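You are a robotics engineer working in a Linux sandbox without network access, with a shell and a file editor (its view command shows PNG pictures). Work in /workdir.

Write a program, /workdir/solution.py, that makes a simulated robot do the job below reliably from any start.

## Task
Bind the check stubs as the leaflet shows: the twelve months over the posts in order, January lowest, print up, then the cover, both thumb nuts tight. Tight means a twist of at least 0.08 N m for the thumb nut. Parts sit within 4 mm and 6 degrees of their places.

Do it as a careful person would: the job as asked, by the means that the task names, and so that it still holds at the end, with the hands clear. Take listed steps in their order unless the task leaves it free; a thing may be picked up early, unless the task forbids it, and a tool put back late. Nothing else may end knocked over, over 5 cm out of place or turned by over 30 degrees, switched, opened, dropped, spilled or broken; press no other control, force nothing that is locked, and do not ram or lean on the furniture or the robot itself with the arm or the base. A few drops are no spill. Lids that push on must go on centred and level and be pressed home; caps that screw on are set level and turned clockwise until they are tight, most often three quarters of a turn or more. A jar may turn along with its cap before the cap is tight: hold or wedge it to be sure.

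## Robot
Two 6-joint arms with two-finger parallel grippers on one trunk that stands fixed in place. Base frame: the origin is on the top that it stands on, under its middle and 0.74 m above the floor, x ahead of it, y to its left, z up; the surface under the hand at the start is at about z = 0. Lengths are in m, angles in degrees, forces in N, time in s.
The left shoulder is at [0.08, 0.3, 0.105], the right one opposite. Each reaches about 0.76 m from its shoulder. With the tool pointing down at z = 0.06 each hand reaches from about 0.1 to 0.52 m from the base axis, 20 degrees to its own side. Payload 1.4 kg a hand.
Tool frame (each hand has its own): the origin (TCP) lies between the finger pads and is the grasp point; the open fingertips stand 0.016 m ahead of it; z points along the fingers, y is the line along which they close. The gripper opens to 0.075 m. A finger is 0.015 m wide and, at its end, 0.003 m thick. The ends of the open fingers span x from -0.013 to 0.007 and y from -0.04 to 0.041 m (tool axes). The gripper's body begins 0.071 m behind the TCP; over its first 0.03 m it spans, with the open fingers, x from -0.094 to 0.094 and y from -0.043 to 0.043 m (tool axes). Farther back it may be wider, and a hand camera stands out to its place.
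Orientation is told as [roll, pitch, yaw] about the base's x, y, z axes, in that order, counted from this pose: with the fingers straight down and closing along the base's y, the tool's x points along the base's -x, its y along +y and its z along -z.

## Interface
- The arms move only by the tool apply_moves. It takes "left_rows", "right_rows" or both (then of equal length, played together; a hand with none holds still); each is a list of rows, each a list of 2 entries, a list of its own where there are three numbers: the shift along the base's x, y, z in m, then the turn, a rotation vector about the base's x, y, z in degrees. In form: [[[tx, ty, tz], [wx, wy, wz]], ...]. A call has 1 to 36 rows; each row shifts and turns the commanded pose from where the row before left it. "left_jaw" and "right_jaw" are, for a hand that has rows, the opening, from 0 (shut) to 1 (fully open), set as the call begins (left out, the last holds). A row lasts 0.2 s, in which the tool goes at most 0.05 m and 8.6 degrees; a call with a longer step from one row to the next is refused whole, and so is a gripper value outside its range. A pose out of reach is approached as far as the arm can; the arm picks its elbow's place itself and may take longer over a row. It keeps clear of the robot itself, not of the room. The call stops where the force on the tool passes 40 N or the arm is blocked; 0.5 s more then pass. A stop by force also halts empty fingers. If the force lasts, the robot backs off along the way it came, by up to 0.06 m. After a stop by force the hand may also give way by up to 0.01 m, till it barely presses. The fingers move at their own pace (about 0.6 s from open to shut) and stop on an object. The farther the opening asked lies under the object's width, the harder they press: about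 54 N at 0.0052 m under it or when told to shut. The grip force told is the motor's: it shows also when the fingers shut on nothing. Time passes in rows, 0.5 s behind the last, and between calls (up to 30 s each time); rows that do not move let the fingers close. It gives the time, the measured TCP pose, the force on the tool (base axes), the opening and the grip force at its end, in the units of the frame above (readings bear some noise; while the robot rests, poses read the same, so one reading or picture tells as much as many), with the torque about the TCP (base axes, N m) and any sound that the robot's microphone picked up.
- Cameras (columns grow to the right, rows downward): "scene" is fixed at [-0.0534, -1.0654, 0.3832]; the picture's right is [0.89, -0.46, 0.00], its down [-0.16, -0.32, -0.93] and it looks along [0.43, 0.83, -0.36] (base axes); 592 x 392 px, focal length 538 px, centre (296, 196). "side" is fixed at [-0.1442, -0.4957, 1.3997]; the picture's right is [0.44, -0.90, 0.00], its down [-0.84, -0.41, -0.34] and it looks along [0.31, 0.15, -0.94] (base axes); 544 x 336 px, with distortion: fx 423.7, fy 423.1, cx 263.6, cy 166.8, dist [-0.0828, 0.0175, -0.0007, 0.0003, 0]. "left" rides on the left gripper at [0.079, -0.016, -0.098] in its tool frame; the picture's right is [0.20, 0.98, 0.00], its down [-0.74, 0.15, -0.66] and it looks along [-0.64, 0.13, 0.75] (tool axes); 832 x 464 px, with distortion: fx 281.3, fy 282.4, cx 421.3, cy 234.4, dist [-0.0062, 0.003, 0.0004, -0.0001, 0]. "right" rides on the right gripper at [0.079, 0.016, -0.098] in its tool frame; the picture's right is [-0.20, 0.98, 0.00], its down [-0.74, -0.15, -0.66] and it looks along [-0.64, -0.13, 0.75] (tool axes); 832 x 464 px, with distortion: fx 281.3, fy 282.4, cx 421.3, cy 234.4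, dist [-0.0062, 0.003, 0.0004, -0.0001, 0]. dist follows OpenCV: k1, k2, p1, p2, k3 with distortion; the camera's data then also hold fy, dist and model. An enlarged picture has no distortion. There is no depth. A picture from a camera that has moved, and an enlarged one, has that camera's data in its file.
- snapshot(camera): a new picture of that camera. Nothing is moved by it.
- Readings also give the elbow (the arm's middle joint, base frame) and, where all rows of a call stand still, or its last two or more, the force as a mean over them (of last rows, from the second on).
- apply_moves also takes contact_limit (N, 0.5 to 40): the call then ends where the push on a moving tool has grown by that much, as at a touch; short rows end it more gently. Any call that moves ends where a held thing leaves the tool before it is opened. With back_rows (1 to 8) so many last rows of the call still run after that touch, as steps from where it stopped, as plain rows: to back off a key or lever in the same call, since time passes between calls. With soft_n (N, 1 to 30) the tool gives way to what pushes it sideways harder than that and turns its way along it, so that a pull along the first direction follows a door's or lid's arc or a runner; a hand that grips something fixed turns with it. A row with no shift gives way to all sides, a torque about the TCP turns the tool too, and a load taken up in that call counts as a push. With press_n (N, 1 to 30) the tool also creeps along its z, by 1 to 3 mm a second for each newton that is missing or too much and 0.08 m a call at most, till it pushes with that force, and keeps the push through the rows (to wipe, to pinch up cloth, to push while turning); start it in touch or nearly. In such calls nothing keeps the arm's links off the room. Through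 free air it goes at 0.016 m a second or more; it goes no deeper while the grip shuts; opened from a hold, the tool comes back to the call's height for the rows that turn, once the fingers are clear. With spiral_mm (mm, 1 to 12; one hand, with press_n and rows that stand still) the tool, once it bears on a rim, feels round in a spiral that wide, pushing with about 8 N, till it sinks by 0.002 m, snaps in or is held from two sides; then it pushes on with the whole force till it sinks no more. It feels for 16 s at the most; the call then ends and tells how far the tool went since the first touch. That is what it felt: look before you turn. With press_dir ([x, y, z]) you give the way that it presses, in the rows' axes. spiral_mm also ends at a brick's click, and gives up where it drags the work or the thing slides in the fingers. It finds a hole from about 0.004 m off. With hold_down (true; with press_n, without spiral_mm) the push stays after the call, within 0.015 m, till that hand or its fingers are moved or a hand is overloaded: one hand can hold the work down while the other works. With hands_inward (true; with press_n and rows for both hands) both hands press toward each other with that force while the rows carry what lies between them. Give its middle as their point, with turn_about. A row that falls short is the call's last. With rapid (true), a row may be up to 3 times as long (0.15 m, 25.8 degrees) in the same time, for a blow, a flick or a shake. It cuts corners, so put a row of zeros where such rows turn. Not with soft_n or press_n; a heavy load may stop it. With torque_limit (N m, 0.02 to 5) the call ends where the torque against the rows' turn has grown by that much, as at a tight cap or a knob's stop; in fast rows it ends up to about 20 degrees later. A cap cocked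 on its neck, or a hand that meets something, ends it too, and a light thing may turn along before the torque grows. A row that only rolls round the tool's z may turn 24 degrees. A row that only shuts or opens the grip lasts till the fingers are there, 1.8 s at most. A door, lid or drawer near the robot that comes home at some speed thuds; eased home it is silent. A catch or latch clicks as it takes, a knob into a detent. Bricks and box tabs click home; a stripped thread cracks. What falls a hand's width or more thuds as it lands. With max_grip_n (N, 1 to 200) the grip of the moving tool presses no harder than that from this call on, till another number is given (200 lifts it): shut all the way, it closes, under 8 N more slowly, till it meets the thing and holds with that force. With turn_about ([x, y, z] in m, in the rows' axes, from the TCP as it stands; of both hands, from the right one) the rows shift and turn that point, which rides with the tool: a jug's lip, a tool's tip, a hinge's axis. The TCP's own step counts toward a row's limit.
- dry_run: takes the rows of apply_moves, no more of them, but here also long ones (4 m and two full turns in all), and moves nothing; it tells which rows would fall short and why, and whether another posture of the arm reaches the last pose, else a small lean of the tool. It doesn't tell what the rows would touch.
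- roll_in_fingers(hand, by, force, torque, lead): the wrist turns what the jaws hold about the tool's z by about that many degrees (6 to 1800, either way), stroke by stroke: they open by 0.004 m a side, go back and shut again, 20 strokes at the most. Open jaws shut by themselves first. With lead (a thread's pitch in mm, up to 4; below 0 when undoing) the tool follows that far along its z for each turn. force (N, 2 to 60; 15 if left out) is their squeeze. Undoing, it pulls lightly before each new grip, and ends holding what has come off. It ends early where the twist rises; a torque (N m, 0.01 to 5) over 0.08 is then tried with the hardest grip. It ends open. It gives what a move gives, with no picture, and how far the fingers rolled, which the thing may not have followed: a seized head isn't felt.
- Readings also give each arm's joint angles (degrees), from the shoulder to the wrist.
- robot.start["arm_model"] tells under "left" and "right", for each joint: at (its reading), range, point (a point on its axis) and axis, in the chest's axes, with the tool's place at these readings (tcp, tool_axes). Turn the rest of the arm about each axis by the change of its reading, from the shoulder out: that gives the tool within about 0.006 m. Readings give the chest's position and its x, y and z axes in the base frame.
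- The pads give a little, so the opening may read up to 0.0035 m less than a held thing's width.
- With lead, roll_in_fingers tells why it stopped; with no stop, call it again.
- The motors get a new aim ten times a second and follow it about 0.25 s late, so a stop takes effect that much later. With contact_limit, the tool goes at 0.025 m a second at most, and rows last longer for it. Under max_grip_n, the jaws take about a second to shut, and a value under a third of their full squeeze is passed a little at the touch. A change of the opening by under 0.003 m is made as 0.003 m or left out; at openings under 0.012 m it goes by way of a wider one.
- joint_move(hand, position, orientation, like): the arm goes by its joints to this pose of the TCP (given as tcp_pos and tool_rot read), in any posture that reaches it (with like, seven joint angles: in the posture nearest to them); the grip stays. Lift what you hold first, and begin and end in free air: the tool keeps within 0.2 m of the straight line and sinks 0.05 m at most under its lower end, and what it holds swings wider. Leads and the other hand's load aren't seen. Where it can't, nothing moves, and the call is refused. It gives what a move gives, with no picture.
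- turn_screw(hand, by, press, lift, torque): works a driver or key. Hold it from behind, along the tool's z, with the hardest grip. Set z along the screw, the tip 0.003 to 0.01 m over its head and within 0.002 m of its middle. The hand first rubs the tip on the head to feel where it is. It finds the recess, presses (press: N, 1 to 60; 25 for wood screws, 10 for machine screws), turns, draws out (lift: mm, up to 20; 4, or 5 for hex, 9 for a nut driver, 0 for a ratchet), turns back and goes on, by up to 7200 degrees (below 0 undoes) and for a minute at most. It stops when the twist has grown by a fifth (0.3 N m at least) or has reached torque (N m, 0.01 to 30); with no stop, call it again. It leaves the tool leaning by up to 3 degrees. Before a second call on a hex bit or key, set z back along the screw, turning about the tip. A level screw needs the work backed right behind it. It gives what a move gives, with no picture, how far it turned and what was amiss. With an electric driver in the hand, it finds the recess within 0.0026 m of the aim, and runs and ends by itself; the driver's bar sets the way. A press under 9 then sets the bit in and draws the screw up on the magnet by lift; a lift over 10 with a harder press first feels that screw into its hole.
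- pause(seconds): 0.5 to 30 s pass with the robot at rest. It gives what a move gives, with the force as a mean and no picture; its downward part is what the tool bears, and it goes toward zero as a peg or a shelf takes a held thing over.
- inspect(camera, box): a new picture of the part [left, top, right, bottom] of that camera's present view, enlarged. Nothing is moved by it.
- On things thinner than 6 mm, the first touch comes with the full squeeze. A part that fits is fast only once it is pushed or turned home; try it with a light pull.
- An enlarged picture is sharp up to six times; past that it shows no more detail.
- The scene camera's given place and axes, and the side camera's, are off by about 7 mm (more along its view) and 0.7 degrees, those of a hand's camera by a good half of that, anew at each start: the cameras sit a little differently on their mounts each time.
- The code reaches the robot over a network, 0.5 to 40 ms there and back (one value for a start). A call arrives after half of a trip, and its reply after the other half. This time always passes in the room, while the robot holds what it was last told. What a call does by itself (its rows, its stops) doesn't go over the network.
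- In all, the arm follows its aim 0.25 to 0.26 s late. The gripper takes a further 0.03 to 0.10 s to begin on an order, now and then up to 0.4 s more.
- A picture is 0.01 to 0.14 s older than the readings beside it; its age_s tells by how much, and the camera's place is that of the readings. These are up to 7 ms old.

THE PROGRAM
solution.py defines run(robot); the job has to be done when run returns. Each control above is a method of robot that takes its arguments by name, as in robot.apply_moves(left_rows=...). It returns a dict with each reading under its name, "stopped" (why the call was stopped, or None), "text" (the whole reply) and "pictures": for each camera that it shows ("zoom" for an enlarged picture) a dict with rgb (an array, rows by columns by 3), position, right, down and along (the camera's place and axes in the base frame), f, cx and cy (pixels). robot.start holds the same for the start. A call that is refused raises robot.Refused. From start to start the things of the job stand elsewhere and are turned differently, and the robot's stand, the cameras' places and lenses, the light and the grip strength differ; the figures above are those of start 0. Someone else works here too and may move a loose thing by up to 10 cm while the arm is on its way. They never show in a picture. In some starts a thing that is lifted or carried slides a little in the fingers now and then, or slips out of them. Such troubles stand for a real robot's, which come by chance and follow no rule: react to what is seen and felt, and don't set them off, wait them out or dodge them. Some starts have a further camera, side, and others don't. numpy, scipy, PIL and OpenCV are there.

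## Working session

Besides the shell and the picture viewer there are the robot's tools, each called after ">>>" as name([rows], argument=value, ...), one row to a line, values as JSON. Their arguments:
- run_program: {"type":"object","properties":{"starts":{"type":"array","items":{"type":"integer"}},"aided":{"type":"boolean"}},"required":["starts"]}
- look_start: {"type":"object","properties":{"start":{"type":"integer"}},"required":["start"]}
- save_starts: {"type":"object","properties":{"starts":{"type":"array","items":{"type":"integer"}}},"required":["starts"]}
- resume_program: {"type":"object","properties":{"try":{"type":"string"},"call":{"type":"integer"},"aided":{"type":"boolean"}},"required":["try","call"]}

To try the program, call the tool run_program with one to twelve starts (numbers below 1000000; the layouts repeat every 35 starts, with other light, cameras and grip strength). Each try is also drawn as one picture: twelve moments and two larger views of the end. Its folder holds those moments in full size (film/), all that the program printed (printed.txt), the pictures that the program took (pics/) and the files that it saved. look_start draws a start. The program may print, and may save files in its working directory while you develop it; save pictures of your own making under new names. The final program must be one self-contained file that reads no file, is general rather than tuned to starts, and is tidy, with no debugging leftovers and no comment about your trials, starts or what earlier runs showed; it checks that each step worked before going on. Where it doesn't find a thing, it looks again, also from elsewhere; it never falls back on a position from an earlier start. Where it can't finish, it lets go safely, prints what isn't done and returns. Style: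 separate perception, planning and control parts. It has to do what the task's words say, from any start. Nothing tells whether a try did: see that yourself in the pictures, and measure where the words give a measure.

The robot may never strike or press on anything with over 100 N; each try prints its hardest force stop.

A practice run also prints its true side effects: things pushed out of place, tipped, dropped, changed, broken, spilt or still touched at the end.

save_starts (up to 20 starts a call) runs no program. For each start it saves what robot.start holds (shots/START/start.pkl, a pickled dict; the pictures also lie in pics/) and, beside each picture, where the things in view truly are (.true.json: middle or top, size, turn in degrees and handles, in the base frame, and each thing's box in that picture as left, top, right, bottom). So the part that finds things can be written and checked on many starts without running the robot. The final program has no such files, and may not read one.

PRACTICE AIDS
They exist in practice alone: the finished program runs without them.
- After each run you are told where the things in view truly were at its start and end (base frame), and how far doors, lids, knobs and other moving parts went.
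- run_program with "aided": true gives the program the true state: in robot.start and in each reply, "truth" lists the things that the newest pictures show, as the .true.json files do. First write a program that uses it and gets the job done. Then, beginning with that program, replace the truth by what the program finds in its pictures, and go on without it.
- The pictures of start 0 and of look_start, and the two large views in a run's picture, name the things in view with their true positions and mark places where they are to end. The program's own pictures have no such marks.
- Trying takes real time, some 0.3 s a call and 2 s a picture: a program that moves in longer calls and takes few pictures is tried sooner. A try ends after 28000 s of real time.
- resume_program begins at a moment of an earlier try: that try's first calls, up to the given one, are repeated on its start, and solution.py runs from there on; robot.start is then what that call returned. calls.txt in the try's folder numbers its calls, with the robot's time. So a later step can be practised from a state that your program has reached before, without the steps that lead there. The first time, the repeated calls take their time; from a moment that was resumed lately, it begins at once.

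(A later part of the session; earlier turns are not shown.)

>>> run_program(starts=[351,352,353,355,357,361,364,366,368,373,375,376])

```text
start 351: the program ran to its end; ended at 1130 s after 822 calls; force stops 0; side effects: none; picture: runs/034_start351/film.png
truly, at the start (base frame, m): stub file middle [0.32, -0.045, 0.081], turned -90.0 degrees; january stub pad middle [0.35, -0.328, 0.011], turned -88.0 degrees; february stub pad middle [0.159, -0.189, 0.008], turned 132.0 degrees; march stub pad middle [0.445, -0.192, 0.011], turned -90.0 degrees; april stub pad middle [0.35, 0.102, 0.011], turned -86.0 degrees; may stub pad middle [0.255, 0.238, 0.011], turned -92.0 degrees; june stub pad middle [0.446, 0.071, 0.011], turned -1.0 degrees; july stub pad middle [0.229, -0.299, 0.011], turned -175.0 degrees; august stub pad middle [0.445, -0.328, 0.011], turned -90.0 degrees; september stub pad middle [0.35, -0.192, 0.011], turned -86.0 degrees; october stub pad middle [0.255, 0.102, 0.011], turned -92.0 degrees; november stub pad middle [0.464, 0.245, 0.011], turned -143.0 degrees; december stub pad middle [0.352, 0.26, 0.011], turned -74.0 degrees; stub file cover middle [0.398, -0.037, 0.01], turned -92.0 degrees; thumb nut middle [0.199, -0.004, 0.01], turned 95.0 degrees; thumb nut middle [0.194, -0.11, 0.007], turned -1.0 degrees
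truly, at the end (base frame, m): stub file middle [0.321, -0.045, 0.081], turned -90.0 degrees; january stub pad middle [0.321, -0.044, 0.023], turned -91.0 degrees; february stub pad middle [0.32, -0.044, 0.033], turned -91.0 degrees; march stub pad middle [0.32, -0.044, 0.043], turned -91.0 degrees; april stub pad middle [0.321, -0.046, 0.053], turned -91.0 degrees; may stub pad middle [0.321, -0.045, 0.063], turned -91.0 degrees; june stub pad middle [0.32, -0.045, 0.072], turned -90.0 degrees; july stub pad middle [0.321, -0.045, 0.082], turned -91.0 degrees; august stub pad middle [0.321, -0.045, 0.092], turned -90.0 degrees; september stub pad middle [0.321, -0.044, 0.102], turned -90.0 degrees; october stub pad middle [0.32, -0.044, 0.112], turned -90.0 degrees; november stub pad middle [0.321, -0.044, 0.122], turned -90.0 degrees; december stub pad middle [0.321, -0.045, 0.132], turned -91.0 degrees; stub file cover middle [0.321, -0.046, 0.141], turned -90.0 degrees; thumb nut middle [0.334, -0.08, 0.154], turned 16.0 degrees; thumb nut middle [0.335, -0.01, 0.154], turned 107.0 degrees

start 352: the program ran to its end; ended at 1188 s after 830 calls; force stops 0; side effects: none; picture: runs/034_start352/film.png
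truly, at the start (base frame, m): stub file middle [0.32, -0.145, 0.081], turned -90.0 degrees; january stub pad middle [0.35, -0.428, 0.011], turned -88.0 degrees; february stub pad middle [0.255, -0.292, 0.011], turned -93.0 degrees; march stub pad middle [0.445, -0.292, 0.011], turned -90.0 degrees; april stub pad middle [0.35, 0.002, 0.011], turned -86.0 degrees; may stub pad middle [0.229, 0.168, 0.011], turned -83.0 degrees; june stub pad middle [0.484, -0.046, 0.011], turned -1.0 degrees; july stub pad middle [0.201, -0.424, 0.011], turned 6.0 degrees; august stub pad middle [0.445, -0.428, 0.011], turned -90.0 degrees; september stub pad middle [0.35, -0.292, 0.011], turned -86.0 degrees; october stub pad middle [0.255, 0.002, 0.011], turned -92.0 degrees; november stub pad middle [0.452, 0.127, 0.011], turned 160.0 degrees; december stub pad middle [0.35, 0.138, 0.011], turned -93.0 degrees; stub file cover middle [0.445, -0.145, 0.01], turned -92.0 degrees; thumb nut middle [0.195, -0.064, 0.007], turned -49.0 degrees; thumb nut middle [0.235, -0.098, 0.013], turned -152.0 degrees
truly, at the end (base frame, m): stub file middle [0.321, -0.146, 0.081], turned -90.0 degrees; january stub pad middle [0.32, -0.145, 0.023], turned -90.0 degrees; february stub pad middle [0.32, -0.146, 0.033], turned -90.0 degrees; march stub pad middle [0.321, -0.146, 0.043], turned -91.0 degrees; april stub pad middle [0.321, -0.147, 0.053], turned -89.0 degrees; may stub pad middle [0.32, -0.145, 0.063], turned -90.0 degrees; june stub pad middle [0.321, -0.146, 0.072], turned -91.0 degrees; july stub pad middle [0.321, -0.146, 0.082], turned -90.0 degrees; august stub pad middle [0.321, -0.146, 0.092], turned -90.0 degrees; september stub pad middle [0.32, -0.145, 0.102],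 turned -90.0 degrees; october stub pad middle [0.32, -0.145, 0.112], turned -90.0 degrees; november stub pad middle [0.32, -0.146, 0.122], turned -90.0 degrees; december stub pad middle [0.32, -0.145, 0.132], turned -89.0 degrees; stub file cover middle [0.321, -0.145, 0.141], turned -90.0 degrees; thumb nut middle [0.335, -0.111, 0.154], turned 18.0 degrees; thumb nut middle [0.335, -0.181, 0.154], turned -179.0 degrees

start 353: the program ran to its end; ended at 1165 s after 817 calls; force stops 0; side effects: none; picture: runs/034_start353/film.png
truly, at the start (base frame, m): stub file middle [0.269, -0.097, 0.081], turned -89.0 degrees; january stub pad middle [0.306, -0.379, 0.011], turned -87.0 degrees; february stub pad middle [0.176, -0.246, 0.011], turned -119.0 degrees; march stub pad middle [0.398, -0.241, 0.011], turned -89.0 degrees; april stub pad middle [0.295, 0.051, 0.011], turned -85.0 degrees; may stub pad middle [0.147, 0.195, 0.011], turned 104.0 degrees; june stub pad middle [0.436, 0.054, 0.011], turned 92.0 degrees; july stub pad middle [0.185, -0.386, 0.011], turned 51.0 degrees; august stub pad middle [0.401, -0.377, 0.011], turned -89.0 degrees; september stub pad middle [0.303, -0.243, 0.011], turned -85.0 degrees; october stub pad middle [0.19, 0.06, 0.011], turned 1.0 degrees; november stub pad middle [0.387, 0.189, 0.011], turned -87.0 degrees; december stub pad middle [0.292, 0.187, 0.011], turned -92.0 degrees; stub file cover middle [0.394, -0.094, 0.01], turned -91.0 degrees; thumb nut middle [0.197, -0.128, 0.013], turned -76.0 degrees; thumb nut middle [0.145, -0.019, 0.01], turned -29.0 degrees
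truly, at the end (base frame, m): stub file middle [0.27, -0.097, 0.081], turned -89.0 degrees; january stub pad middle [0.27, -0.096, 0.023], turned -90.0 degrees; february stub pad middle [0.27, -0.096, 0.033], turned -90.0 degrees; march stub pad middle [0.27, -0.097, 0.043], turned -89.0 degrees; april stub pad middle [0.27, -0.097, 0.053], turned -89.0 degrees; may stub pad middle [0.27, -0.097, 0.063], turned -89.0 degrees; june stub pad middle [0.27, -0.097, 0.072], turned -89.0 degrees; july stub pad middle [0.27, -0.097, 0.082], turned -89.0 degrees; august stub pad middle [0.27, -0.097, 0.092], turned -89.0 degrees; september stub pad middle [0.27, -0.098, 0.102], turned -89.0 degrees; october stub pad middle [0.27, -0.097, 0.112], turned -89.0 degrees; november stub pad middle [0.27, -0.097, 0.122], turned -89.0 degrees; december stub pad middle [0.27, -0.096, 0.132], turned -89.0 degrees; stub file cover middle [0.27, -0.097, 0.141], turned -89.0 degrees; thumb nut middle [0.284, -0.131, 0.154], turned 18.0 degrees; thumb nut middle [0.283, -0.061, 0.154], turned 152.0 degrees

start 355: the program ran to its end; ended at 1049 s after 740 calls; force stops 0; side effects: none; picture: runs/034_start355/film.png
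truly, at the start (base frame, m): stub file middle [0.32, 0.155, 0.081], turned -90.0 degrees; january stub pad middle [0.35, -0.128, 0.011], turned -88.0 degrees; february stub pad middle [0.225, 0.067, 0.011], turned -93.0 degrees; march stub pad middle [0.45, -0.018, 0.011], turned 169.0 degrees; april stub pad middle [0.35, 0.302, 0.011], turned -86.0 degrees; may stub pad middle [0.164, 0.431, 0.008], turned 132.0 degrees; june stub pad middle [0.489, 0.283, 0.011], turned -59.0 degrees; july stub pad middle [0.255, -0.128, 0.011], turned -93.0 degrees; august stub pad middle [0.445, -0.128, 0.011], turned -90.0 degrees; september stub pad middle [0.35, 0.008, 0.011], turned -86.0 degrees; october stub pad middle [0.221, 0.313, 0.011], turned 5.0 degrees; november stub pad middle [0.474, 0.467, 0.011], turned -17.0 degrees; december stub pad middle [0.35, 0.438, 0.011], turned -93.0 degrees; stub file cover middle [0.445, 0.155, 0.01], turned -92.0 degrees; thumb nut middle [0.124, 0.051, 0.007], turned 2.0 degrees; thumb nut middle [0.139, -0.068, 0.007], turned -48.0 degrees
truly, at the end (base frame, m): stub file middle [0.32, 0.155, 0.081], turned -90.0 degrees; january stub pad middle [0.32, 0.154, 0.023], turned -91.0 degrees; february stub pad middle [0.32, 0.154, 0.033], turned -91.0 degrees; march stub pad middle [0.32, 0.155, 0.043], turned -90.0 degrees; april stub pad middle [0.321, 0.155, 0.053], turned -90.0 degrees; may stub pad middle [0.321, 0.155, 0.063], turned -90.0 degrees; june stub pad middle [0.321, 0.155, 0.072], turned -90.0 degrees; july stub pad middle [0.32, 0.154, 0.082], turned -90.0 degrees; august stub pad middle [0.32, 0.154, 0.092], turned -90.0 degrees; september stub pad middle [0.32, 0.154, 0.102], turned -90.0 degrees;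 october stub pad middle [0.32, 0.154, 0.112], turned -90.0 degrees; november stub pad middle [0.32, 0.155, 0.122], turned -91.0 degrees; december stub pad middle [0.32, 0.154, 0.132], turned -89.0 degrees; stub file cover middle [0.321, 0.154, 0.141], turned -89.0 degrees; thumb nut middle [0.334, 0.19, 0.154], turned 76.0 degrees; thumb nut middle [0.334, 0.12, 0.154], turned -12.0 degrees

start 357: the program ran to its end; ended at 1160 s after 828 calls; force stops 0; side effects: none; picture: runs/034_start357/film.png
truly, at the start (base frame, m): stub file middle [0.32, -0.095, 0.081], turned -90.0 degrees; january stub pad middle [0.35, -0.378, 0.011], turned -88.0 degrees; february stub pad middle [0.255, -0.242, 0.011], turned -93.0 degrees; march stub pad middle [0.445, -0.242, 0.011], turned -90.0 degrees; april stub pad middle [0.35, 0.052, 0.011], turned -86.0 degrees; may stub pad middle [0.222, 0.222, 0.011], turned 30.0 degrees; june stub pad middle [0.5, 0.009, 0.01], turned 87.0 degrees; july stub pad middle [0.19, -0.369, 0.01], turned 49.0 degrees; august stub pad middle [0.445, -0.378, 0.011], turned -90.0 degrees; september stub pad middle [0.35, -0.242, 0.011], turned -86.0 degrees; october stub pad middle [0.204, 0.118, 0.011], turned 2.0 degrees; november stub pad middle [0.445, 0.188, 0.011], turned -88.0 degrees; december stub pad middle [0.35, 0.188, 0.011], turned -93.0 degrees; stub file cover middle [0.464, -0.116, 0.01], turned -79.0 degrees; thumb nut middle [0.242, -0.023, 0.013], turned 153.0 degrees; thumb nut middle [0.152, -0.218, 0.007], turned 82.0 degrees
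truly, at the end (base frame, m): stub file middle [0.32, -0.094, 0.081], turned -90.0 degrees; january stub pad middle [0.32, -0.094, 0.023], turned -91.0 degrees; february stub pad middle [0.32, -0.094, 0.033], turned -90.0 degrees; march stub pad middle [0.321, -0.095, 0.043], turned -90.0 degrees; april stub pad middle [0.321, -0.094, 0.053], turned -90.0 degrees; may stub pad middle [0.32, -0.094, 0.063], turned -91.0 degrees; june stub pad middle [0.321, -0.095, 0.072], turned -90.0 degrees; july stub pad middle [0.321, -0.095, 0.082], turned -90.0 degrees; august stub pad middle [0.321, -0.093, 0.092], turned -91.0 degrees; september stub pad middle [0.321, -0.094, 0.102], turned -90.0 degrees; october stub pad middle [0.321, -0.094, 0.112], turned -91.0 degrees; november stub pad middle [0.321, -0.095, 0.122], turned -90.0 degrees; december stub pad middle [0.321, -0.095, 0.132], turned -90.0 degrees; stub file cover middle [0.321, -0.094, 0.141], turned -90.0 degrees; thumb nut middle [0.334, -0.059, 0.154], turned 152.0 degrees; thumb nut middle [0.334, -0.129, 0.154], turned -179.0 degrees

start 361: the program ran to its end; ended at 1080 s after 756 calls; force stops 0; side effects: none; picture: runs/034_start361/film.png
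truly, at the start (base frame, m): stub file middle [0.32, 0.155, 0.081], turned -90.0 degrees; january stub pad middle [0.33, -0.136, 0.011], turned -116.0 degrees; february stub pad middle [0.128, -0.002, 0.005], turned 10.0 degrees; march stub pad middle [0.445, 0.008, 0.011], turned -90.0 degrees; april stub pad middle [0.35, 0.302, 0.011], turned -86.0 degrees; may stub pad middle [0.083, 0.45, 0.005], turned 17.0 degrees; june stub pad middle [0.484, 0.329, 0.011], turned 9.0 degrees; july stub pad middle [0.189, -0.123, 0.01], turned -126.0 degrees; august stub pad middle [0.445, -0.128, 0.011], turned -90.0 degrees; september stub pad middle [0.35, 0.008, 0.011], turned -86.0 degrees; october stub pad middle [0.255, 0.302, 0.011], turned -92.0 degrees; november stub pad middle [0.445, 0.438, 0.011], turned -88.0 degrees; december stub pad middle [0.346, 0.472, 0.011], turned -61.0 degrees; stub file cover middle [0.43, 0.153, 0.01], turned 8.0 degrees; thumb nut middle [0.218, 0.21, 0.013], turned 121.0 degrees; thumb nut middle [0.166, 0.148, 0.007], turned 35.0 degrees
truly, at the end (base frame, m): stub file middle [0.32, 0.154, 0.081], turned -90.0 degrees; january stub pad middle [0.32, 0.154, 0.023], turned -91.0 degrees; february stub pad middle [0.32, 0.154, 0.033], turned -90.0 degrees; march stub pad middle [0.319, 0.153, 0.043], turned -91.0 degrees; april stub pad middle [0.321, 0.155, 0.053], turned -90.0 degrees; may stub pad middle [0.321, 0.153, 0.063], turned -90.0 degrees; june stub pad middle [0.32, 0.153, 0.072], turned -90.0 degrees; july stub pad middle [0.32, 0.154, 0.082], turned -91.0 degrees; august stub pad middle [0.319, 0.153, 0.092], turned -90.0 degrees; september stub pad middle [0.321, 0.155, 0.102], turned -90.0 degrees; october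 stub pad middle [0.32, 0.155, 0.112], turned -90.0 degrees; november stub pad middle [0.319, 0.155, 0.122], turned -90.0 degrees; december stub pad middle [0.319, 0.155, 0.132], turned -90.0 degrees; stub file cover middle [0.32, 0.153, 0.141], turned -89.0 degrees; thumb nut middle [0.334, 0.119, 0.154], turned -134.0 degrees; thumb nut middle [0.334, 0.189, 0.154], turned 77.0 degrees

start 364: the program ran to its end; ended at 1133 s after 811 calls; force stops 0; side effects: none; picture: runs/034_start364/film.png
truly, at the start (base frame, m): stub file middle [0.32, -0.045, 0.081], turned -90.0 degrees; january stub pad middle [0.35, -0.328, 0.011], turned -88.0 degrees; february stub pad middle [0.255, -0.192, 0.011], turned -93.0 degrees; march stub pad middle [0.445, -0.192, 0.011], turned -90.0 degrees; april stub pad middle [0.35, 0.102, 0.011], turned -86.0 degrees; may stub pad middle [0.066, 0.142, 0.005], turned 96.0 degrees; june stub pad middle [0.473, 0.091, 0.011], turned -104.0 degrees; july stub pad middle [0.202, -0.324, 0.011], turned -92.0 degrees; august stub pad middle [0.445, -0.328, 0.011], turned -90.0 degrees; september stub pad middle [0.35, -0.192, 0.011], turned -86.0 degrees; october stub pad middle [0.233, 0.096, 0.011], turned -135.0 degrees; november stub pad middle [0.471, 0.226, 0.011], turned 165.0 degrees; december stub pad middle [0.35, 0.238, 0.011], turned -93.0 degrees; stub file cover middle [0.445, -0.045, 0.01], turned -92.0 degrees; thumb nut middle [0.145, -0.206, 0.007], turned -156.0 degrees; thumb nut middle [0.217, -0.052, 0.013], turned -175.0 degrees
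truly, at the end (base frame, m): stub file middle [0.321, -0.045, 0.081], turned -91.0 degrees; january stub pad middle [0.32, -0.044, 0.023], turned -91.0 degrees; february stub pad middle [0.322, -0.044, 0.033], turned -91.0 degrees; march stub pad middle [0.322, -0.045, 0.043], turned -90.0 degrees; april stub pad middle [0.32, -0.044, 0.053], turned -91.0 degrees; may stub pad middle [0.321, -0.045, 0.063], turned -91.0 degrees; june stub pad middle [0.32, -0.044, 0.072], turned -91.0 degrees; july stub pad middle [0.321, -0.045, 0.082], turned -90.0 degrees; august stub pad middle [0.32, -0.045, 0.092], turned -90.0 degrees; september stub pad middle [0.32, -0.044, 0.102], turned -91.0 degrees; october stub pad middle [0.32, -0.045, 0.112], turned -91.0 degrees; november stub pad middle [0.32, -0.044, 0.122], turned -91.0 degrees; december stub pad middle [0.32, -0.044, 0.132], turned -91.0 degrees; stub file cover middle [0.32, -0.045, 0.141], turned -91.0 degrees; thumb nut middle [0.335, -0.08, 0.154], turned -58.0 degrees; thumb nut middle [0.335, -0.01, 0.154], turned -59.0 degrees

start 366: the program ran to its end; ended at 1068 s after 733 calls; force stops 0; side effects: none; picture: runs/034_start366/film.png
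truly, at the start (base frame, m): stub file middle [0.277, 0.201, 0.081], turned -97.0 degrees; january stub pad middle [0.3, -0.078, 0.011], turned -88.0 degrees; february stub pad middle [0.212, 0.029, 0.011], turned -68.0 degrees; march stub pad middle [0.395, 0.058, 0.011], turned -90.0 degrees; april stub pad middle [0.3, 0.352, 0.011], turned -86.0 degrees; may stub pad middle [0.074, 0.464, 0.005], turned -60.0 degrees; june stub pad middle [0.424, 0.357, 0.011], turned 28.0 degrees; july stub pad middle [0.121, -0.084, 0.009], turned -16.0 degrees; august stub pad middle [0.395, -0.078, 0.011], turned -90.0 degrees; september stub pad middle [0.3, 0.058, 0.011], turned -86.0 degrees; october stub pad middle [0.194, 0.382, 0.011], turned 81.0 degrees; november stub pad middle [0.406, 0.496, 0.011], turned -174.0 degrees; december stub pad middle [0.3, 0.488, 0.011], turned -93.0 degrees; stub file cover middle [0.395, 0.205, 0.01], turned -92.0 degrees; thumb nut middle [0.2, 0.201, 0.013], turned 167.0 degrees; thumb nut middle [0.075, 0.102, 0.007], turned 162.0 degrees
truly, at the end (base frame, m): stub file middle [0.278, 0.2, 0.081], turned -96.0 degrees; january stub pad middle [0.278, 0.201, 0.023], turned -96.0 degrees; february stub pad middle [0.279, 0.201, 0.033], turned -96.0 degrees; march stub pad middle [0.278, 0.201, 0.043], turned -96.0 degrees; april stub pad middle [0.278, 0.201, 0.053], turned -97.0 degrees; may stub pad middle [0.279, 0.201, 0.063], turned -96.0 degrees; june stub pad middle [0.279, 0.201, 0.072], turned -97.0 degrees; july stub pad middle [0.278, 0.2, 0.082], turned -97.0 degrees; august stub pad middle [0.278, 0.2, 0.092], turned -97.0 degrees; september stub pad middle [0.278, 0.2, 0.102], turned -97.0 degrees; october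 stub pad middle [0.278, 0.2, 0.112], turned -97.0 degrees; november stub pad middle [0.278, 0.2, 0.122], turned -96.0 degrees; december stub pad middle [0.278, 0.2, 0.132], turned -96.0 degrees; stub file cover middle [0.278, 0.201, 0.141], turned -96.0 degrees; thumb nut middle [0.288, 0.164, 0.154], turned -49.0 degrees; thumb nut middle [0.296, 0.233, 0.154], turned -155.0 degrees

start 368: the program ran to its end; ended at 1229 s after 922 calls; force stops 0; side effects: none; picture: runs/034_start368/film.png
truly, at the start (base frame, m): stub file middle [0.32, -0.045, 0.081], turned -90.0 degrees; january stub pad middle [0.35, -0.328, 0.011], turned -88.0 degrees; february stub pad middle [0.12, -0.115, 0.005], turned 178.0 degrees; march stub pad middle [0.445, -0.192, 0.011], turned -90.0 degrees; april stub pad middle [0.35, 0.102, 0.011], turned -86.0 degrees; may stub pad middle [0.189, 0.24, 0.01], turned 173.0 degrees; june stub pad middle [0.447, 0.118, 0.011], turned 3.0 degrees; july stub pad middle [0.217, -0.326, 0.011], turned 136.0 degrees; august stub pad middle [0.445, -0.328, 0.011], turned -90.0 degrees; september stub pad middle [0.35, -0.192, 0.011], turned -86.0 degrees; october stub pad middle [0.255, 0.102, 0.011], turned -92.0 degrees; november stub pad middle [0.436, 0.236, 0.011], turned 74.0 degrees; december stub pad middle [0.35, 0.238, 0.011], turned -93.0 degrees; stub file cover middle [0.445, -0.045, 0.01], turned -92.0 degrees; thumb nut middle [0.256, -0.02, 0.013], turned 173.0 degrees; thumb nut middle [0.264, -0.182, 0.013], turned -131.0 degrees
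truly, at the end (base frame, m): stub file middle [0.32, -0.045, 0.081], turned -90.0 degrees; january stub pad middle [0.321, -0.045, 0.023], turned -90.0 degrees; february stub pad middle [0.321, -0.046, 0.033], turned -90.0 degrees; march stub pad middle [0.32, -0.046, 0.043], turned -90.0 degrees; april stub pad middle [0.321, -0.046, 0.053], turned -90.0 degrees; may stub pad middle [0.32, -0.046, 0.063], turned -90.0 degrees; june stub pad middle [0.32, -0.046, 0.072], turned -90.0 degrees; july stub pad middle [0.321, -0.045, 0.082], turned -90.0 degrees; august stub pad middle [0.32, -0.045, 0.092], turned -90.0 degrees; september stub pad middle [0.32, -0.045, 0.102], turned -90.0 degrees; october stub pad middle [0.321, -0.045, 0.112], turned -90.0 degrees; november stub pad middle [0.32, -0.045, 0.122], turned -90.0 degrees; december stub pad middle [0.321, -0.045, 0.132], turned -90.0 degrees; stub file cover middle [0.321, -0.045, 0.141], turned -90.0 degrees; thumb nut middle [0.334, -0.01, 0.154], turned -101.0 degrees; thumb nut middle [0.334, -0.08, 0.154], turned -42.0 degrees

start 373: the program ran to its end; ended at 1059 s after 735 calls; force stops 0; side effects: none; picture: runs/034_start373/film.png
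truly, at the start (base frame, m): stub file middle [0.32, 0.155, 0.081], turned -90.0 degrees; january stub pad middle [0.316, -0.117, 0.011], turned -96.0 degrees; february stub pad middle [0.186, 0.033, 0.009], turned -138.0 degrees; march stub pad middle [0.445, 0.008, 0.011], turned -90.0 degrees; april stub pad middle [0.332, 0.29, 0.011], turned -98.0 degrees; may stub pad middle [0.21, 0.416, 0.011], turned 0.0 degrees; june stub pad middle [0.445, 0.302, 0.011], turned -88.0 degrees; july stub pad middle [0.198, -0.134, 0.01], turned -146.0 degrees; august stub pad middle [0.445, -0.128, 0.011], turned -90.0 degrees; september stub pad middle [0.35, 0.008, 0.011], turned -86.0 degrees; october stub pad middle [0.255, 0.302, 0.011], turned -92.0 degrees; november stub pad middle [0.445, 0.438, 0.011], turned -88.0 degrees; december stub pad middle [0.35, 0.438, 0.011], turned -93.0 degrees; stub file cover middle [0.462, 0.143, 0.01], turned 97.0 degrees; thumb nut middle [0.234, 0.22, 0.013], turned 139.0 degrees; thumb nut middle [0.156, -0.054, 0.007], turned -18.0 degrees
truly, at the end (base frame, m): stub file middle [0.32, 0.155, 0.081], turned -90.0 degrees; january stub pad middle [0.321, 0.155, 0.023], turned -90.0 degrees; february stub pad middle [0.321, 0.155, 0.033], turned -90.0 degrees; march stub pad middle [0.321, 0.155, 0.043], turned -90.0 degrees; april stub pad middle [0.321, 0.154, 0.053], turned -90.0 degrees; may stub pad middle [0.32, 0.155, 0.063], turned -90.0 degrees; june stub pad middle [0.32, 0.154, 0.072], turned -90.0 degrees; july stub pad middle [0.32, 0.155, 0.082], turned -90.0 degrees; august stub pad middle [0.32, 0.154, 0.092], turned -90.0 degrees; september stub pad middle [0.32, 0.154, 0.102], turned -90.0 degrees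; october stub pad middle [0.32, 0.154, 0.112], turned -90.0 degrees; november stub pad middle [0.32, 0.154, 0.122], turned -90.0 degrees; december stub pad middle [0.32, 0.154, 0.132], turned -90.0 degrees; stub file cover middle [0.32, 0.154, 0.141], turned -89.0 degrees; thumb nut middle [0.334, 0.119, 0.154], turned -117.0 degrees; thumb nut middle [0.335, 0.189, 0.154], turned 31.0 degrees

start 375: the program ran to its end; ended at 1110 s after 801 calls; force stops 0; side effects: none; picture: runs/034_start375/film.png
truly, at the start (base frame, m): stub file middle [0.32, -0.095, 0.081], turned -90.0 degrees; january stub pad middle [0.35, -0.378, 0.011], turned -88.0 degrees; february stub pad middle [0.178, -0.194, 0.009], turned -133.0 degrees; march stub pad middle [0.473, -0.25, 0.011], turned -93.0 degrees; april stub pad middle [0.35, 0.052, 0.011], turned -86.0 degrees; may stub pad middle [0.239, 0.182, 0.011], turned -141.0 degrees; june stub pad middle [0.458, 0.032, 0.011], turned 37.0 degrees; july stub pad middle [0.196, -0.367, 0.01], turned 128.0 degrees; august stub pad middle [0.445, -0.378, 0.011], turned -90.0 degrees; september stub pad middle [0.35, -0.242, 0.011], turned -86.0 degrees; october stub pad middle [0.211, 0.041, 0.011], turned -90.0 degrees; november stub pad middle [0.459, 0.206, 0.011], turned -6.0 degrees; december stub pad middle [0.35, 0.188, 0.011], turned -93.0 degrees; stub file cover middle [0.445, -0.095, 0.01], turned -92.0 degrees; thumb nut middle [0.079, -0.166, 0.007], turned -131.0 degrees; thumb nut middle [0.257, -0.137, 0.013], turned 176.0 degrees
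truly, at the end (base frame, m): stub file middle [0.321, -0.095, 0.081], turned -90.0 degrees; january stub pad middle [0.32, -0.094, 0.023], turned -91.0 degrees; february stub pad middle [0.321, -0.094, 0.033], turned -91.0 degrees; march stub pad middle [0.321, -0.094, 0.043], turned -91.0 degrees; april stub pad middle [0.32, -0.096, 0.053], turned -91.0 degrees; may stub pad middle [0.321, -0.095, 0.063], turned -90.0 degrees; june stub pad middle [0.32, -0.096, 0.072], turned -91.0 degrees; july stub pad middle [0.321, -0.096, 0.082], turned -90.0 degrees; august stub pad middle [0.321, -0.096, 0.092], turned -90.0 degrees; september stub pad middle [0.322, -0.094, 0.102], turned -90.0 degrees; october stub pad middle [0.32, -0.095, 0.112], turned -90.0 degrees; november stub pad middle [0.321, -0.095, 0.122], turned -90.0 degrees; december stub pad middle [0.321, -0.095, 0.132], turned -90.0 degrees; stub file cover middle [0.321, -0.095, 0.141], turned -90.0 degrees; thumb nut middle [0.335, -0.06, 0.154], turned -28.0 degrees; thumb nut middle [0.334, -0.13, 0.154], turned -60.0 degrees

start 376: the program ran to its end; ended at 1173 s after 833 calls; force stops 0; side effects: none; picture: runs/034_start376/film.png
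truly, at the start (base frame, m): stub file middle [0.32, -0.045, 0.081], turned -90.0 degrees; january stub pad middle [0.35, -0.328, 0.011], turned -88.0 degrees; february stub pad middle [0.179, -0.169, 0.009], turned -12.0 degrees; march stub pad middle [0.445, -0.192, 0.011], turned -90.0 degrees; april stub pad middle [0.35, 0.102, 0.011], turned -86.0 degrees; may stub pad middle [0.255, 0.238, 0.011], turned -92.0 degrees; june stub pad middle [0.497, 0.092, 0.011], turned 127.0 degrees; july stub pad middle [0.202, -0.343, 0.011], turned 57.0 degrees; august stub pad middle [0.445, -0.328, 0.011], turned -90.0 degrees; september stub pad middle [0.35, -0.192, 0.011], turned -86.0 degrees; october stub pad middle [0.214, 0.099, 0.011], turned 67.0 degrees; november stub pad middle [0.445, 0.238, 0.011], turned -88.0 degrees; december stub pad middle [0.35, 0.238, 0.011], turned -93.0 degrees; stub file cover middle [0.445, -0.045, 0.01], turned -92.0 degrees; thumb nut middle [0.241, -0.102, 0.013], turned 47.0 degrees; thumb nut middle [0.255, -0.252, 0.013], turned -20.0 degrees
truly, at the end (base frame, m): stub file middle [0.321, -0.045, 0.081], turned -90.0 degrees; january stub pad middle [0.32, -0.045, 0.023], turned -90.0 degrees; february stub pad middle [0.32, -0.045, 0.033], turned -90.0 degrees; march stub pad middle [0.32, -0.045, 0.043], turned -90.0 degrees; april stub pad middle [0.321, -0.045, 0.053], turned -90.0 degrees; may stub pad middle [0.321, -0.046, 0.063], turned -90.0 degrees; june stub pad middle [0.32, -0.045, 0.072], turned -90.0 degrees; july stub pad middle [0.32, -0.046, 0.082], turned -90.0 degrees; august stub pad middle [0.32, -0.046, 0.092], turned -90.0 degrees; september stub pad middle [0.321, -0.045, 0.102], turned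 -90.0 degrees; october stub pad middle [0.32, -0.046, 0.112], turned -90.0 degrees; november stub pad middle [0.321, -0.045, 0.122], turned -91.0 degrees; december stub pad middle [0.32, -0.045, 0.132], turned -90.0 degrees; stub file cover middle [0.32, -0.046, 0.141], turned -90.0 degrees; thumb nut middle [0.335, -0.01, 0.154], turned 122.0 degrees; thumb nut middle [0.334, -0.08, 0.154], turned 76.0 degrees
```

```bash
cd /workdir && for d in runs/034_*; do echo -n "$(basename $d):$(wc -c < $d/printed.txt) "; done; echo; python3 - <<'E'
import glob,cv2,numpy as np
tiles=[]
for d in sorted(glob.glob('runs/034_*')):
    im=cv2.imread(sorted(glob.glob(d+'/film/*.png'))[-1])
    im=cv2.resize(im,(440,int(440*im.shape[0]/im.shape[1])),interpolation=cv2.INTER_AREA)
    t=np.zeros((280,440,3),np.uint8); h=min(280,im.shape[0]); t[:h]=im[:h]
    cv2.putText(t,d[-3:],(5,20),0,0.7,(0,255,255),2); tiles.append(t)
cv2.imwrite('pics/ends034.png',np.vstack([np.hstack(tiles[i:i+3]) for i in range(0,12,3)]))
E
ls runs/032_start262 | grep -v look_ | head -30; tail -45 runs/032_start262/trace.txt | cut -c1-230; cat dev/devrun.py | head -80
```

```text
034_start351:0 034_start352:0 034_start353:0 034_start355:0 034_start357:0 034_start361:0 034_start364:0 034_start366:0 034_start368:0 034_start373:0 034_start375:0 034_start376:0 
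calls.txt
film
film.png
pics
printed.txt
solution.py
start.pkl
state_441.pkl
state_446.pkl
state_468.pkl
state_506.pkl
state_623.pkl
state_654.pkl
trace.txt
#739 l apply 1 {'max_grip_n': 200, 'left_jaw': 0.416} d [0. 0. 0.] t 1070 [288.7 170.9 169.4] F [-0.7, 0.5, -1.7] T [-0.03, 0.02, -0.01] w 31.6 0.2  
#740 l apply 19  d [-1.  -4.9  0.1] t 1074 [288.2 166.8 169.3] F [-1.2, 0.4, -1.5] T [0.02, -0.03, -0.05] w 31.6 0.1  
#741 l apply 1 {'max_grip_n': 45.0, 'left_jaw': 0.0} d [0. 0. 0.] t 1075 [288.3 165.7 169.1] F [-0.2, 0.1, -0.7] T [-0.06, -0.05, -0.01] w 17.8 41.3  
#742 l apply 19 {'torque_limit': 0.16} d [-0.2  4.8 -0. ] t 1079 [288.6 171.1 168.7] F [-0.8, 0.1, 0.0] T [0.06, -0.04, 0.05] w 17.7 41.5  
#743 l apply 1 {'max_grip_n': 200, 'left_jaw': 0.416} d [0. 0. 0.] t 1080 [288.7 170.9 168.8] F [-0.2, -0.1, -1.7] T [-0.01, -0.04, 0.0] w 30.7 0.1  
#744 l apply 18  d [-0.2 -4.4  0.1] t 1084 [287.5 166.3 169.2] F [-0.2, -0.3, -0.3] T [-0.04, 0.0, -0.07] w 30.7 0  
#745 l apply 1 {'max_grip_n': 45.0, 'left_jaw': 0.0} d [0. 0. 0.] t 1085 [288.3 166.  169. ] F [-2.0, 1.8, -0.3] T [-0.09, -0.02, -0.01] w 17.8 41.2  
#746 l apply 19 {'torque_limit': 0.16} d [ 0.1  4.3 -0.1] t 1090 [287.9 170.3 168.9] F [-1.2, -0.8, 0.2] T [0.04, -0.07, 0.05] w 17.8 41  
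#747 l apply 1 {'max_grip_n': 200, 'left_jaw': 0.416} d [0. 0. 0.] t 1091 [288.1 170.8 168.9] F [-0.8, 0.9, -1.0] T [0.01, -0.03, 0.0] w 30.7 0  
#748 l apply 18  d [ 1.1 -4.6  0.1] t 1095 [289.  167.  168.6] F [-0.3, 1.1, -0.7] T [-0.01, 0.01, -0.06] w 30.7 0.1  
#749 inspect left [337, 155, 523, 259]
follow SECOND NUT True 0.887 125 [-0.33  0.48 -1.    0.25  0.17  0.  ] 1.71
#750 snapshot left
follow COVER True 0.953 202 [ 0.56 -0.06  1.11  0.92 -0.39 -0.29] 12.5
follow FILE True 0.939 107 [-1.42  0.27 -2.4  -0.62  0.18  0.09] 14.6
saw COV FIL
screwing 120 0 3.15 -95.1
#751 l apply 2  d [-0.4 -0.6 -0.2] t 1096 [289.  165.7 169. ] F [-0.3, -1.1, 0.3] T [0.02, 0.0, 0.06] w 30.7 0  
#752 l apply 1 {'max_grip_n': 45.0, 'left_jaw': 0.0} d [0. 0. 0.] t 1097 [289.  166.1 168.9] F [0.0, 0.7, 0.5] T [-0.01, -0.04, 0.03] w 17.5 43.1  
#753 l apply 19 {'torque_limit': 0.16} d [-0.4  4.2 -0.2] t 1102 [288.1 170.2 168.5] F [-0.6, 0.3, -0.2] T [0.04, 0.09, 0.01] w 17.5 42.5  
#754 l apply 1 {'max_grip_n': 200, 'left_jaw': 0.416} d [0. 0. 0.] t 1103 [288.2 170.6 169.1] F [0.5, 0.7, 0.4] T [0.0, 0.0, -0.01] w 31.6 0  
#755 l apply 18  d [ 1.2 -4.4  0.1] t 1107 [289.1 166.  169.1] F [2.4, -0.7, 0.9] T [-0.03, -0.01, -0.04] w 31.6 0.1  
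#756 l apply 1  d [-1.3 -0.5 -0.6] t 1108 [289.1 165.7 168.7] F [0.9, -0.2, 1.6] T [-0.02, -0.02, -0.01] w 31.6 0  
#757 l apply 1  d [-1.3 -0.2 -0.2] t 1108 [287.4 165.6 168.2] F [0.5, -0.8, 1.1] T [-0.01, -0.01, -0.01] w 31.6 0.1  
#758 l apply 1 {'max_grip_n': 45.0, 'left_jaw': 0.0} d [0. 0. 0.] t 1109 [287.3 165.2 168.1] F [0.8, -0.9, 1.0] T [0.04, 0.05, -0.03] w 17.8 40.4  
#759 l apply 19 {'torque_limit': 0.16} d [ 1.   6.9 -0.1] t 1114 [288.3 171.7 167.7] F [-0.5, 0.0, -0.8] T [0.05, 0.07, -0.01] w 17.8 40.3  
#760 l apply 1 {'max_grip_n': 200, 'left_jaw': 0.416} d [0. 0. 0.] t 1115 [287.9 172.3 168.3] F [-0.4, -0.2, -0.2] T [-0.02, 0.02, 0.02] w 30.7 0.1  
#761 l apply 19  d [-0.1 -7.3  0.1] t 1119 [287.1 165.5 167.9] F [-1.6, 0.6, -0.6] T [0.01, 0.04, 0.02] w 30.7 0.1  
#762 l apply 1 {'max_grip_n': 45.0, 'left_jaw': 0.0} d [0. 0. 0.] t 1120 [287.5 165.6 167.9] F [-0.8, 0.6, -0.1] T [-0.02, 0.03, -0.01] w 17.8 41.2  
#763 l apply 19 {'torque_limit': 0.16} d [ 1.   6.2 -0.1] t 1124 [286.5 167.7 168. ] F [-0.5, 0.0, -0.3] T [0.02, 0.01, -0.05] w 17.5 39.9 STOP stopped in row 8 (left hand): the torque grew by the amount asked; the commanded pose 
#764 l apply 1 {'max_grip_n': 200, 'left_jaw': 0.416} d [0. 0. 0.] t 1125 [286.4 167.5 168. ] F [-0.3, -0.6, -0.1] T [-0.01, -0.02, 0.03] w 31.6 0  
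#765 l apply 8  d [ 1.5 -2.2 -0. ] t 1127 [287.6 165.3 168.3] F [-0.9, -0.3, -0.7] T [-0.01, -0.01, 0.01] w 31.6 0  
#766 l apply 1 {'max_grip_n': 45.0, 'left_jaw': 0.0} d [0. 0. 0.] t 1129 [287.6 165.8 168.3] F [0.0, 0.2, 0.7] T [-0.01, -0.01, -0.01] w 17.5 41.7  
#767 l apply 19 {'torque_limit': 0.16} d [1.  5.4 0. ] t 1130 [287.7 165.8 168.3] F [-1.2, 1.2, 0.4] T [0.03, 0.0, -0.07] w 17.5 42.3 STOP stopped in row 3 (left hand): the torque grew by the amount asked; the commanded pose is no
#768 l apply 1 {'max_grip_n': 200, 'left_jaw': 0.416} d [0. 0. 0.] t 1131 [287.8 165.6 168.3] F [0.0, 0.2, -0.3] T [-0.01, 0.06, -0.02] w 31.6 0.2  
#769 l apply 2  d [ 0.1 -0.1 -0. ] t 1132 [287.5 165.1 168.1] F [0.0, 0.5, 0.1] T [-0.02, -0.01, -0.05] w 31.6 0.1  
#770 inspect left [339, 159, 523, 261]
follow SECOND NUT True 0.873 124 [ 0.02  0.2  -0.75  0.12  0.16  0.  ] 0.859
#771 snapshot left
follow COVER True 0.939 200 [ 0.61  0.14  1.    0.91 -0.4  -0.41] 11.5
follow FILE True 0.89 97 [-1.38  0.22 -2.37 -0.66  0.24  0.11] 12.4
saw COV FIL
screwing 2.76 2 2.52 -95.3
#772 l apply 3  d [ 0.1  0.3 21.7] t 1133 [287.2 165.8 189.8] F [-2.1, 1.0, -2.3] T [-0.04, -0.03, -0.01] w 31.6 0.1  
#773 l apply 10  d [ 19.8 249.4 111.1] t 1135 [305.5 414.5 301.1] F [-0.8, -0.7, -1.9] T [0.01, -0.02, 0.03] w 31.6 0  
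# appended to development builds only
import pickle, os, sys, traceback, time
MMDEG = np.array([MM] * 3 + [DEG] * 3)
np.set_printoptions(suppress=True, linewidth=200, precision=2)
_D = dict(calls=0, pics=0, job=None, log=open('trace.txt', 'w'), t0=time.time())
def _fmt(a):
    if isinstance(a, (float, np.floating)): return '%.3g' % a
    return str(a).replace('\n', '')
def trace(*a):
    if a[0] == 'CHECKPOINT':
        job = a[1]; w = job.worker
        pickle.dump(dict(belief=_state(w.belief), scene={k: v for k, v in vars(w.scene).items() if k not in ('belief', 'things', 'held')}, held=w.scene.held and (w.scene.held.name, w.scene.held.frame), hand=w.arm.hand), open('state_%d.pkl' % _D['calls'], 'wb'))
        a = ('CHECKPOINT', 'call', _D['calls'], 'stack', len(w.scene.stack), 'real %d s' % (time.time() - _D['t0']))
    line = ' '.join(map(_fmt, a)); _D['log'].write(line + '\n'); _D['log'].flush()
    if a[0] in ('SETBACK', 'NOTE'): print('call', _D['calls'], line)
def _state(B): return dict(things=dict(B.things), slots=B.slots, covariance=B.covariance, postures=B.postures, models={h: (m.errors, m.mount, m.slack, m.home) for h, m in B.models.items()})
def _load(job, S):
    w = job.worker; B = w.belief; b = S['belief']; B.things.update(b['things']); B.slots, B.covariance, B.postures = b['slots'], b['covariance'], b['postures']
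    for h, m in B.models.items(): m.errors, m.mount, m.slack, m.home = b['models'][h]
    vars(w.scene).update(S['scene']); w.arm = w.arms[S['hand']]
    if S.get('held'): w.scene.held = Held(*S['held'])
class Spy:
    def __init__(s, robot): s.r = robot; s.start = robot.start; s.Refused = robot.Refused
    def __getattr__(s, name):
        def call(**k):
            _D['calls'] += 1; r = getattr(s.r, name)(**k); w = _D['job'].worker
            if name in ('snapshot', 'inspect'):
                p = dict(list(r['pictures'].values())[0]); p['rgb'] = cv2.imencode('.jpg', p['rgb'], [cv2.IMWRITE_JPEG_QUALITY, 98, cv2.IMWRITE_JPEG_SAMPLING_FACTOR, cv2.IMWRITE_JPEG_SAMPLING_FACTOR_444])[1]; held = w.scene.held
                pickle.dump(dict(pic=p, hand=w.arm.hand, q=w.arm.q, opening=w.arm.opening, camera=w.arm.camera, mount=w.arm.model.mount, things=dict(w.scene.things), stack=list(w.scene.stack), held=held and (held.name, held.frame), truth=r.get('truth'), mat=w.scene.mat), open('look_%04d.pkl' % _D['calls'], 'wb'))
                trace('#%d' % _D['calls'], name, *k.values())
            elif name != 'dry_run':
                h = 'left' if 'left_rows' in k or k.get('hand') == 'left' else 'right'
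                extra = [l[:200] for l in r.get('text', '').split('\n') if any(x in l for x in ('out of reach', 'sound', 'heard', 'thud', 'crack', 'click'))]
                trace('#%d' % _D['calls'], h[0], name[:5], len(k.get(h + '_rows', [])), {a: b for a, b in k.items() if 'rows' not in a} or '', 'd', np.round(np.sum([x[0] for x in k.get(h + '_rows', [STILL])], 0) / MM, 1), 't', int(r['clock']), np.round(np.array(r[h + '_tcp_pos']) / MM, 1), 'F', r[h + '_wrist_force'], 'T', r[h + '_torque'], 'w %.1f' % (r[h + '_width'] / MM), r[h + '_grasp_force'], ('STOP ' + r['stopped']) if r.get('stopped') else '', extra or '')
            return r
        return call
def dev_job(robot):
    spy = Spy(robot)
    if RESUME:
        run_, call = RESUME; first = pickle.load(open('/workdir/runs/%s/start.pkl' % run_, 'rb')); spy.start = dict(first, **{k: v for k, v in robot.start.items() if k not in ('pictures', 'arm_model')})
        now = spy.start; spy.start = first; job = _D['job'] = Job(spy)
        for arm in job.worker.arms.values(): arm.note(now if arm.hand + '_tcp_pos' in robot.start else first)
        _load(job, pickle.load(open('/workdir/runs/%s/state_%d.pkl' % (run_, call), 'rb'))); _D['calls'] = call
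    else: first = robot.start; job = _D['job'] = Job(spy)
    pickle.dump(first, open('start.pkl', 'wb'))
    return job
def run(robot):
    job = dev_job(robot)
    try: EXPERIMENT(job)
    except Exception: print(traceback.format_exc()[-900:]); trace(traceback.format_exc())
    print('calls', _D['calls'], 'real %d s' % (time.time() - _D['t0']), 'stack', len(job.scene.stack))
def EXPERIMENT(job):
    try: job.do()
    except Setback as e: print('GAVE UP', e, job.undone())
    job.stand_clear()
```

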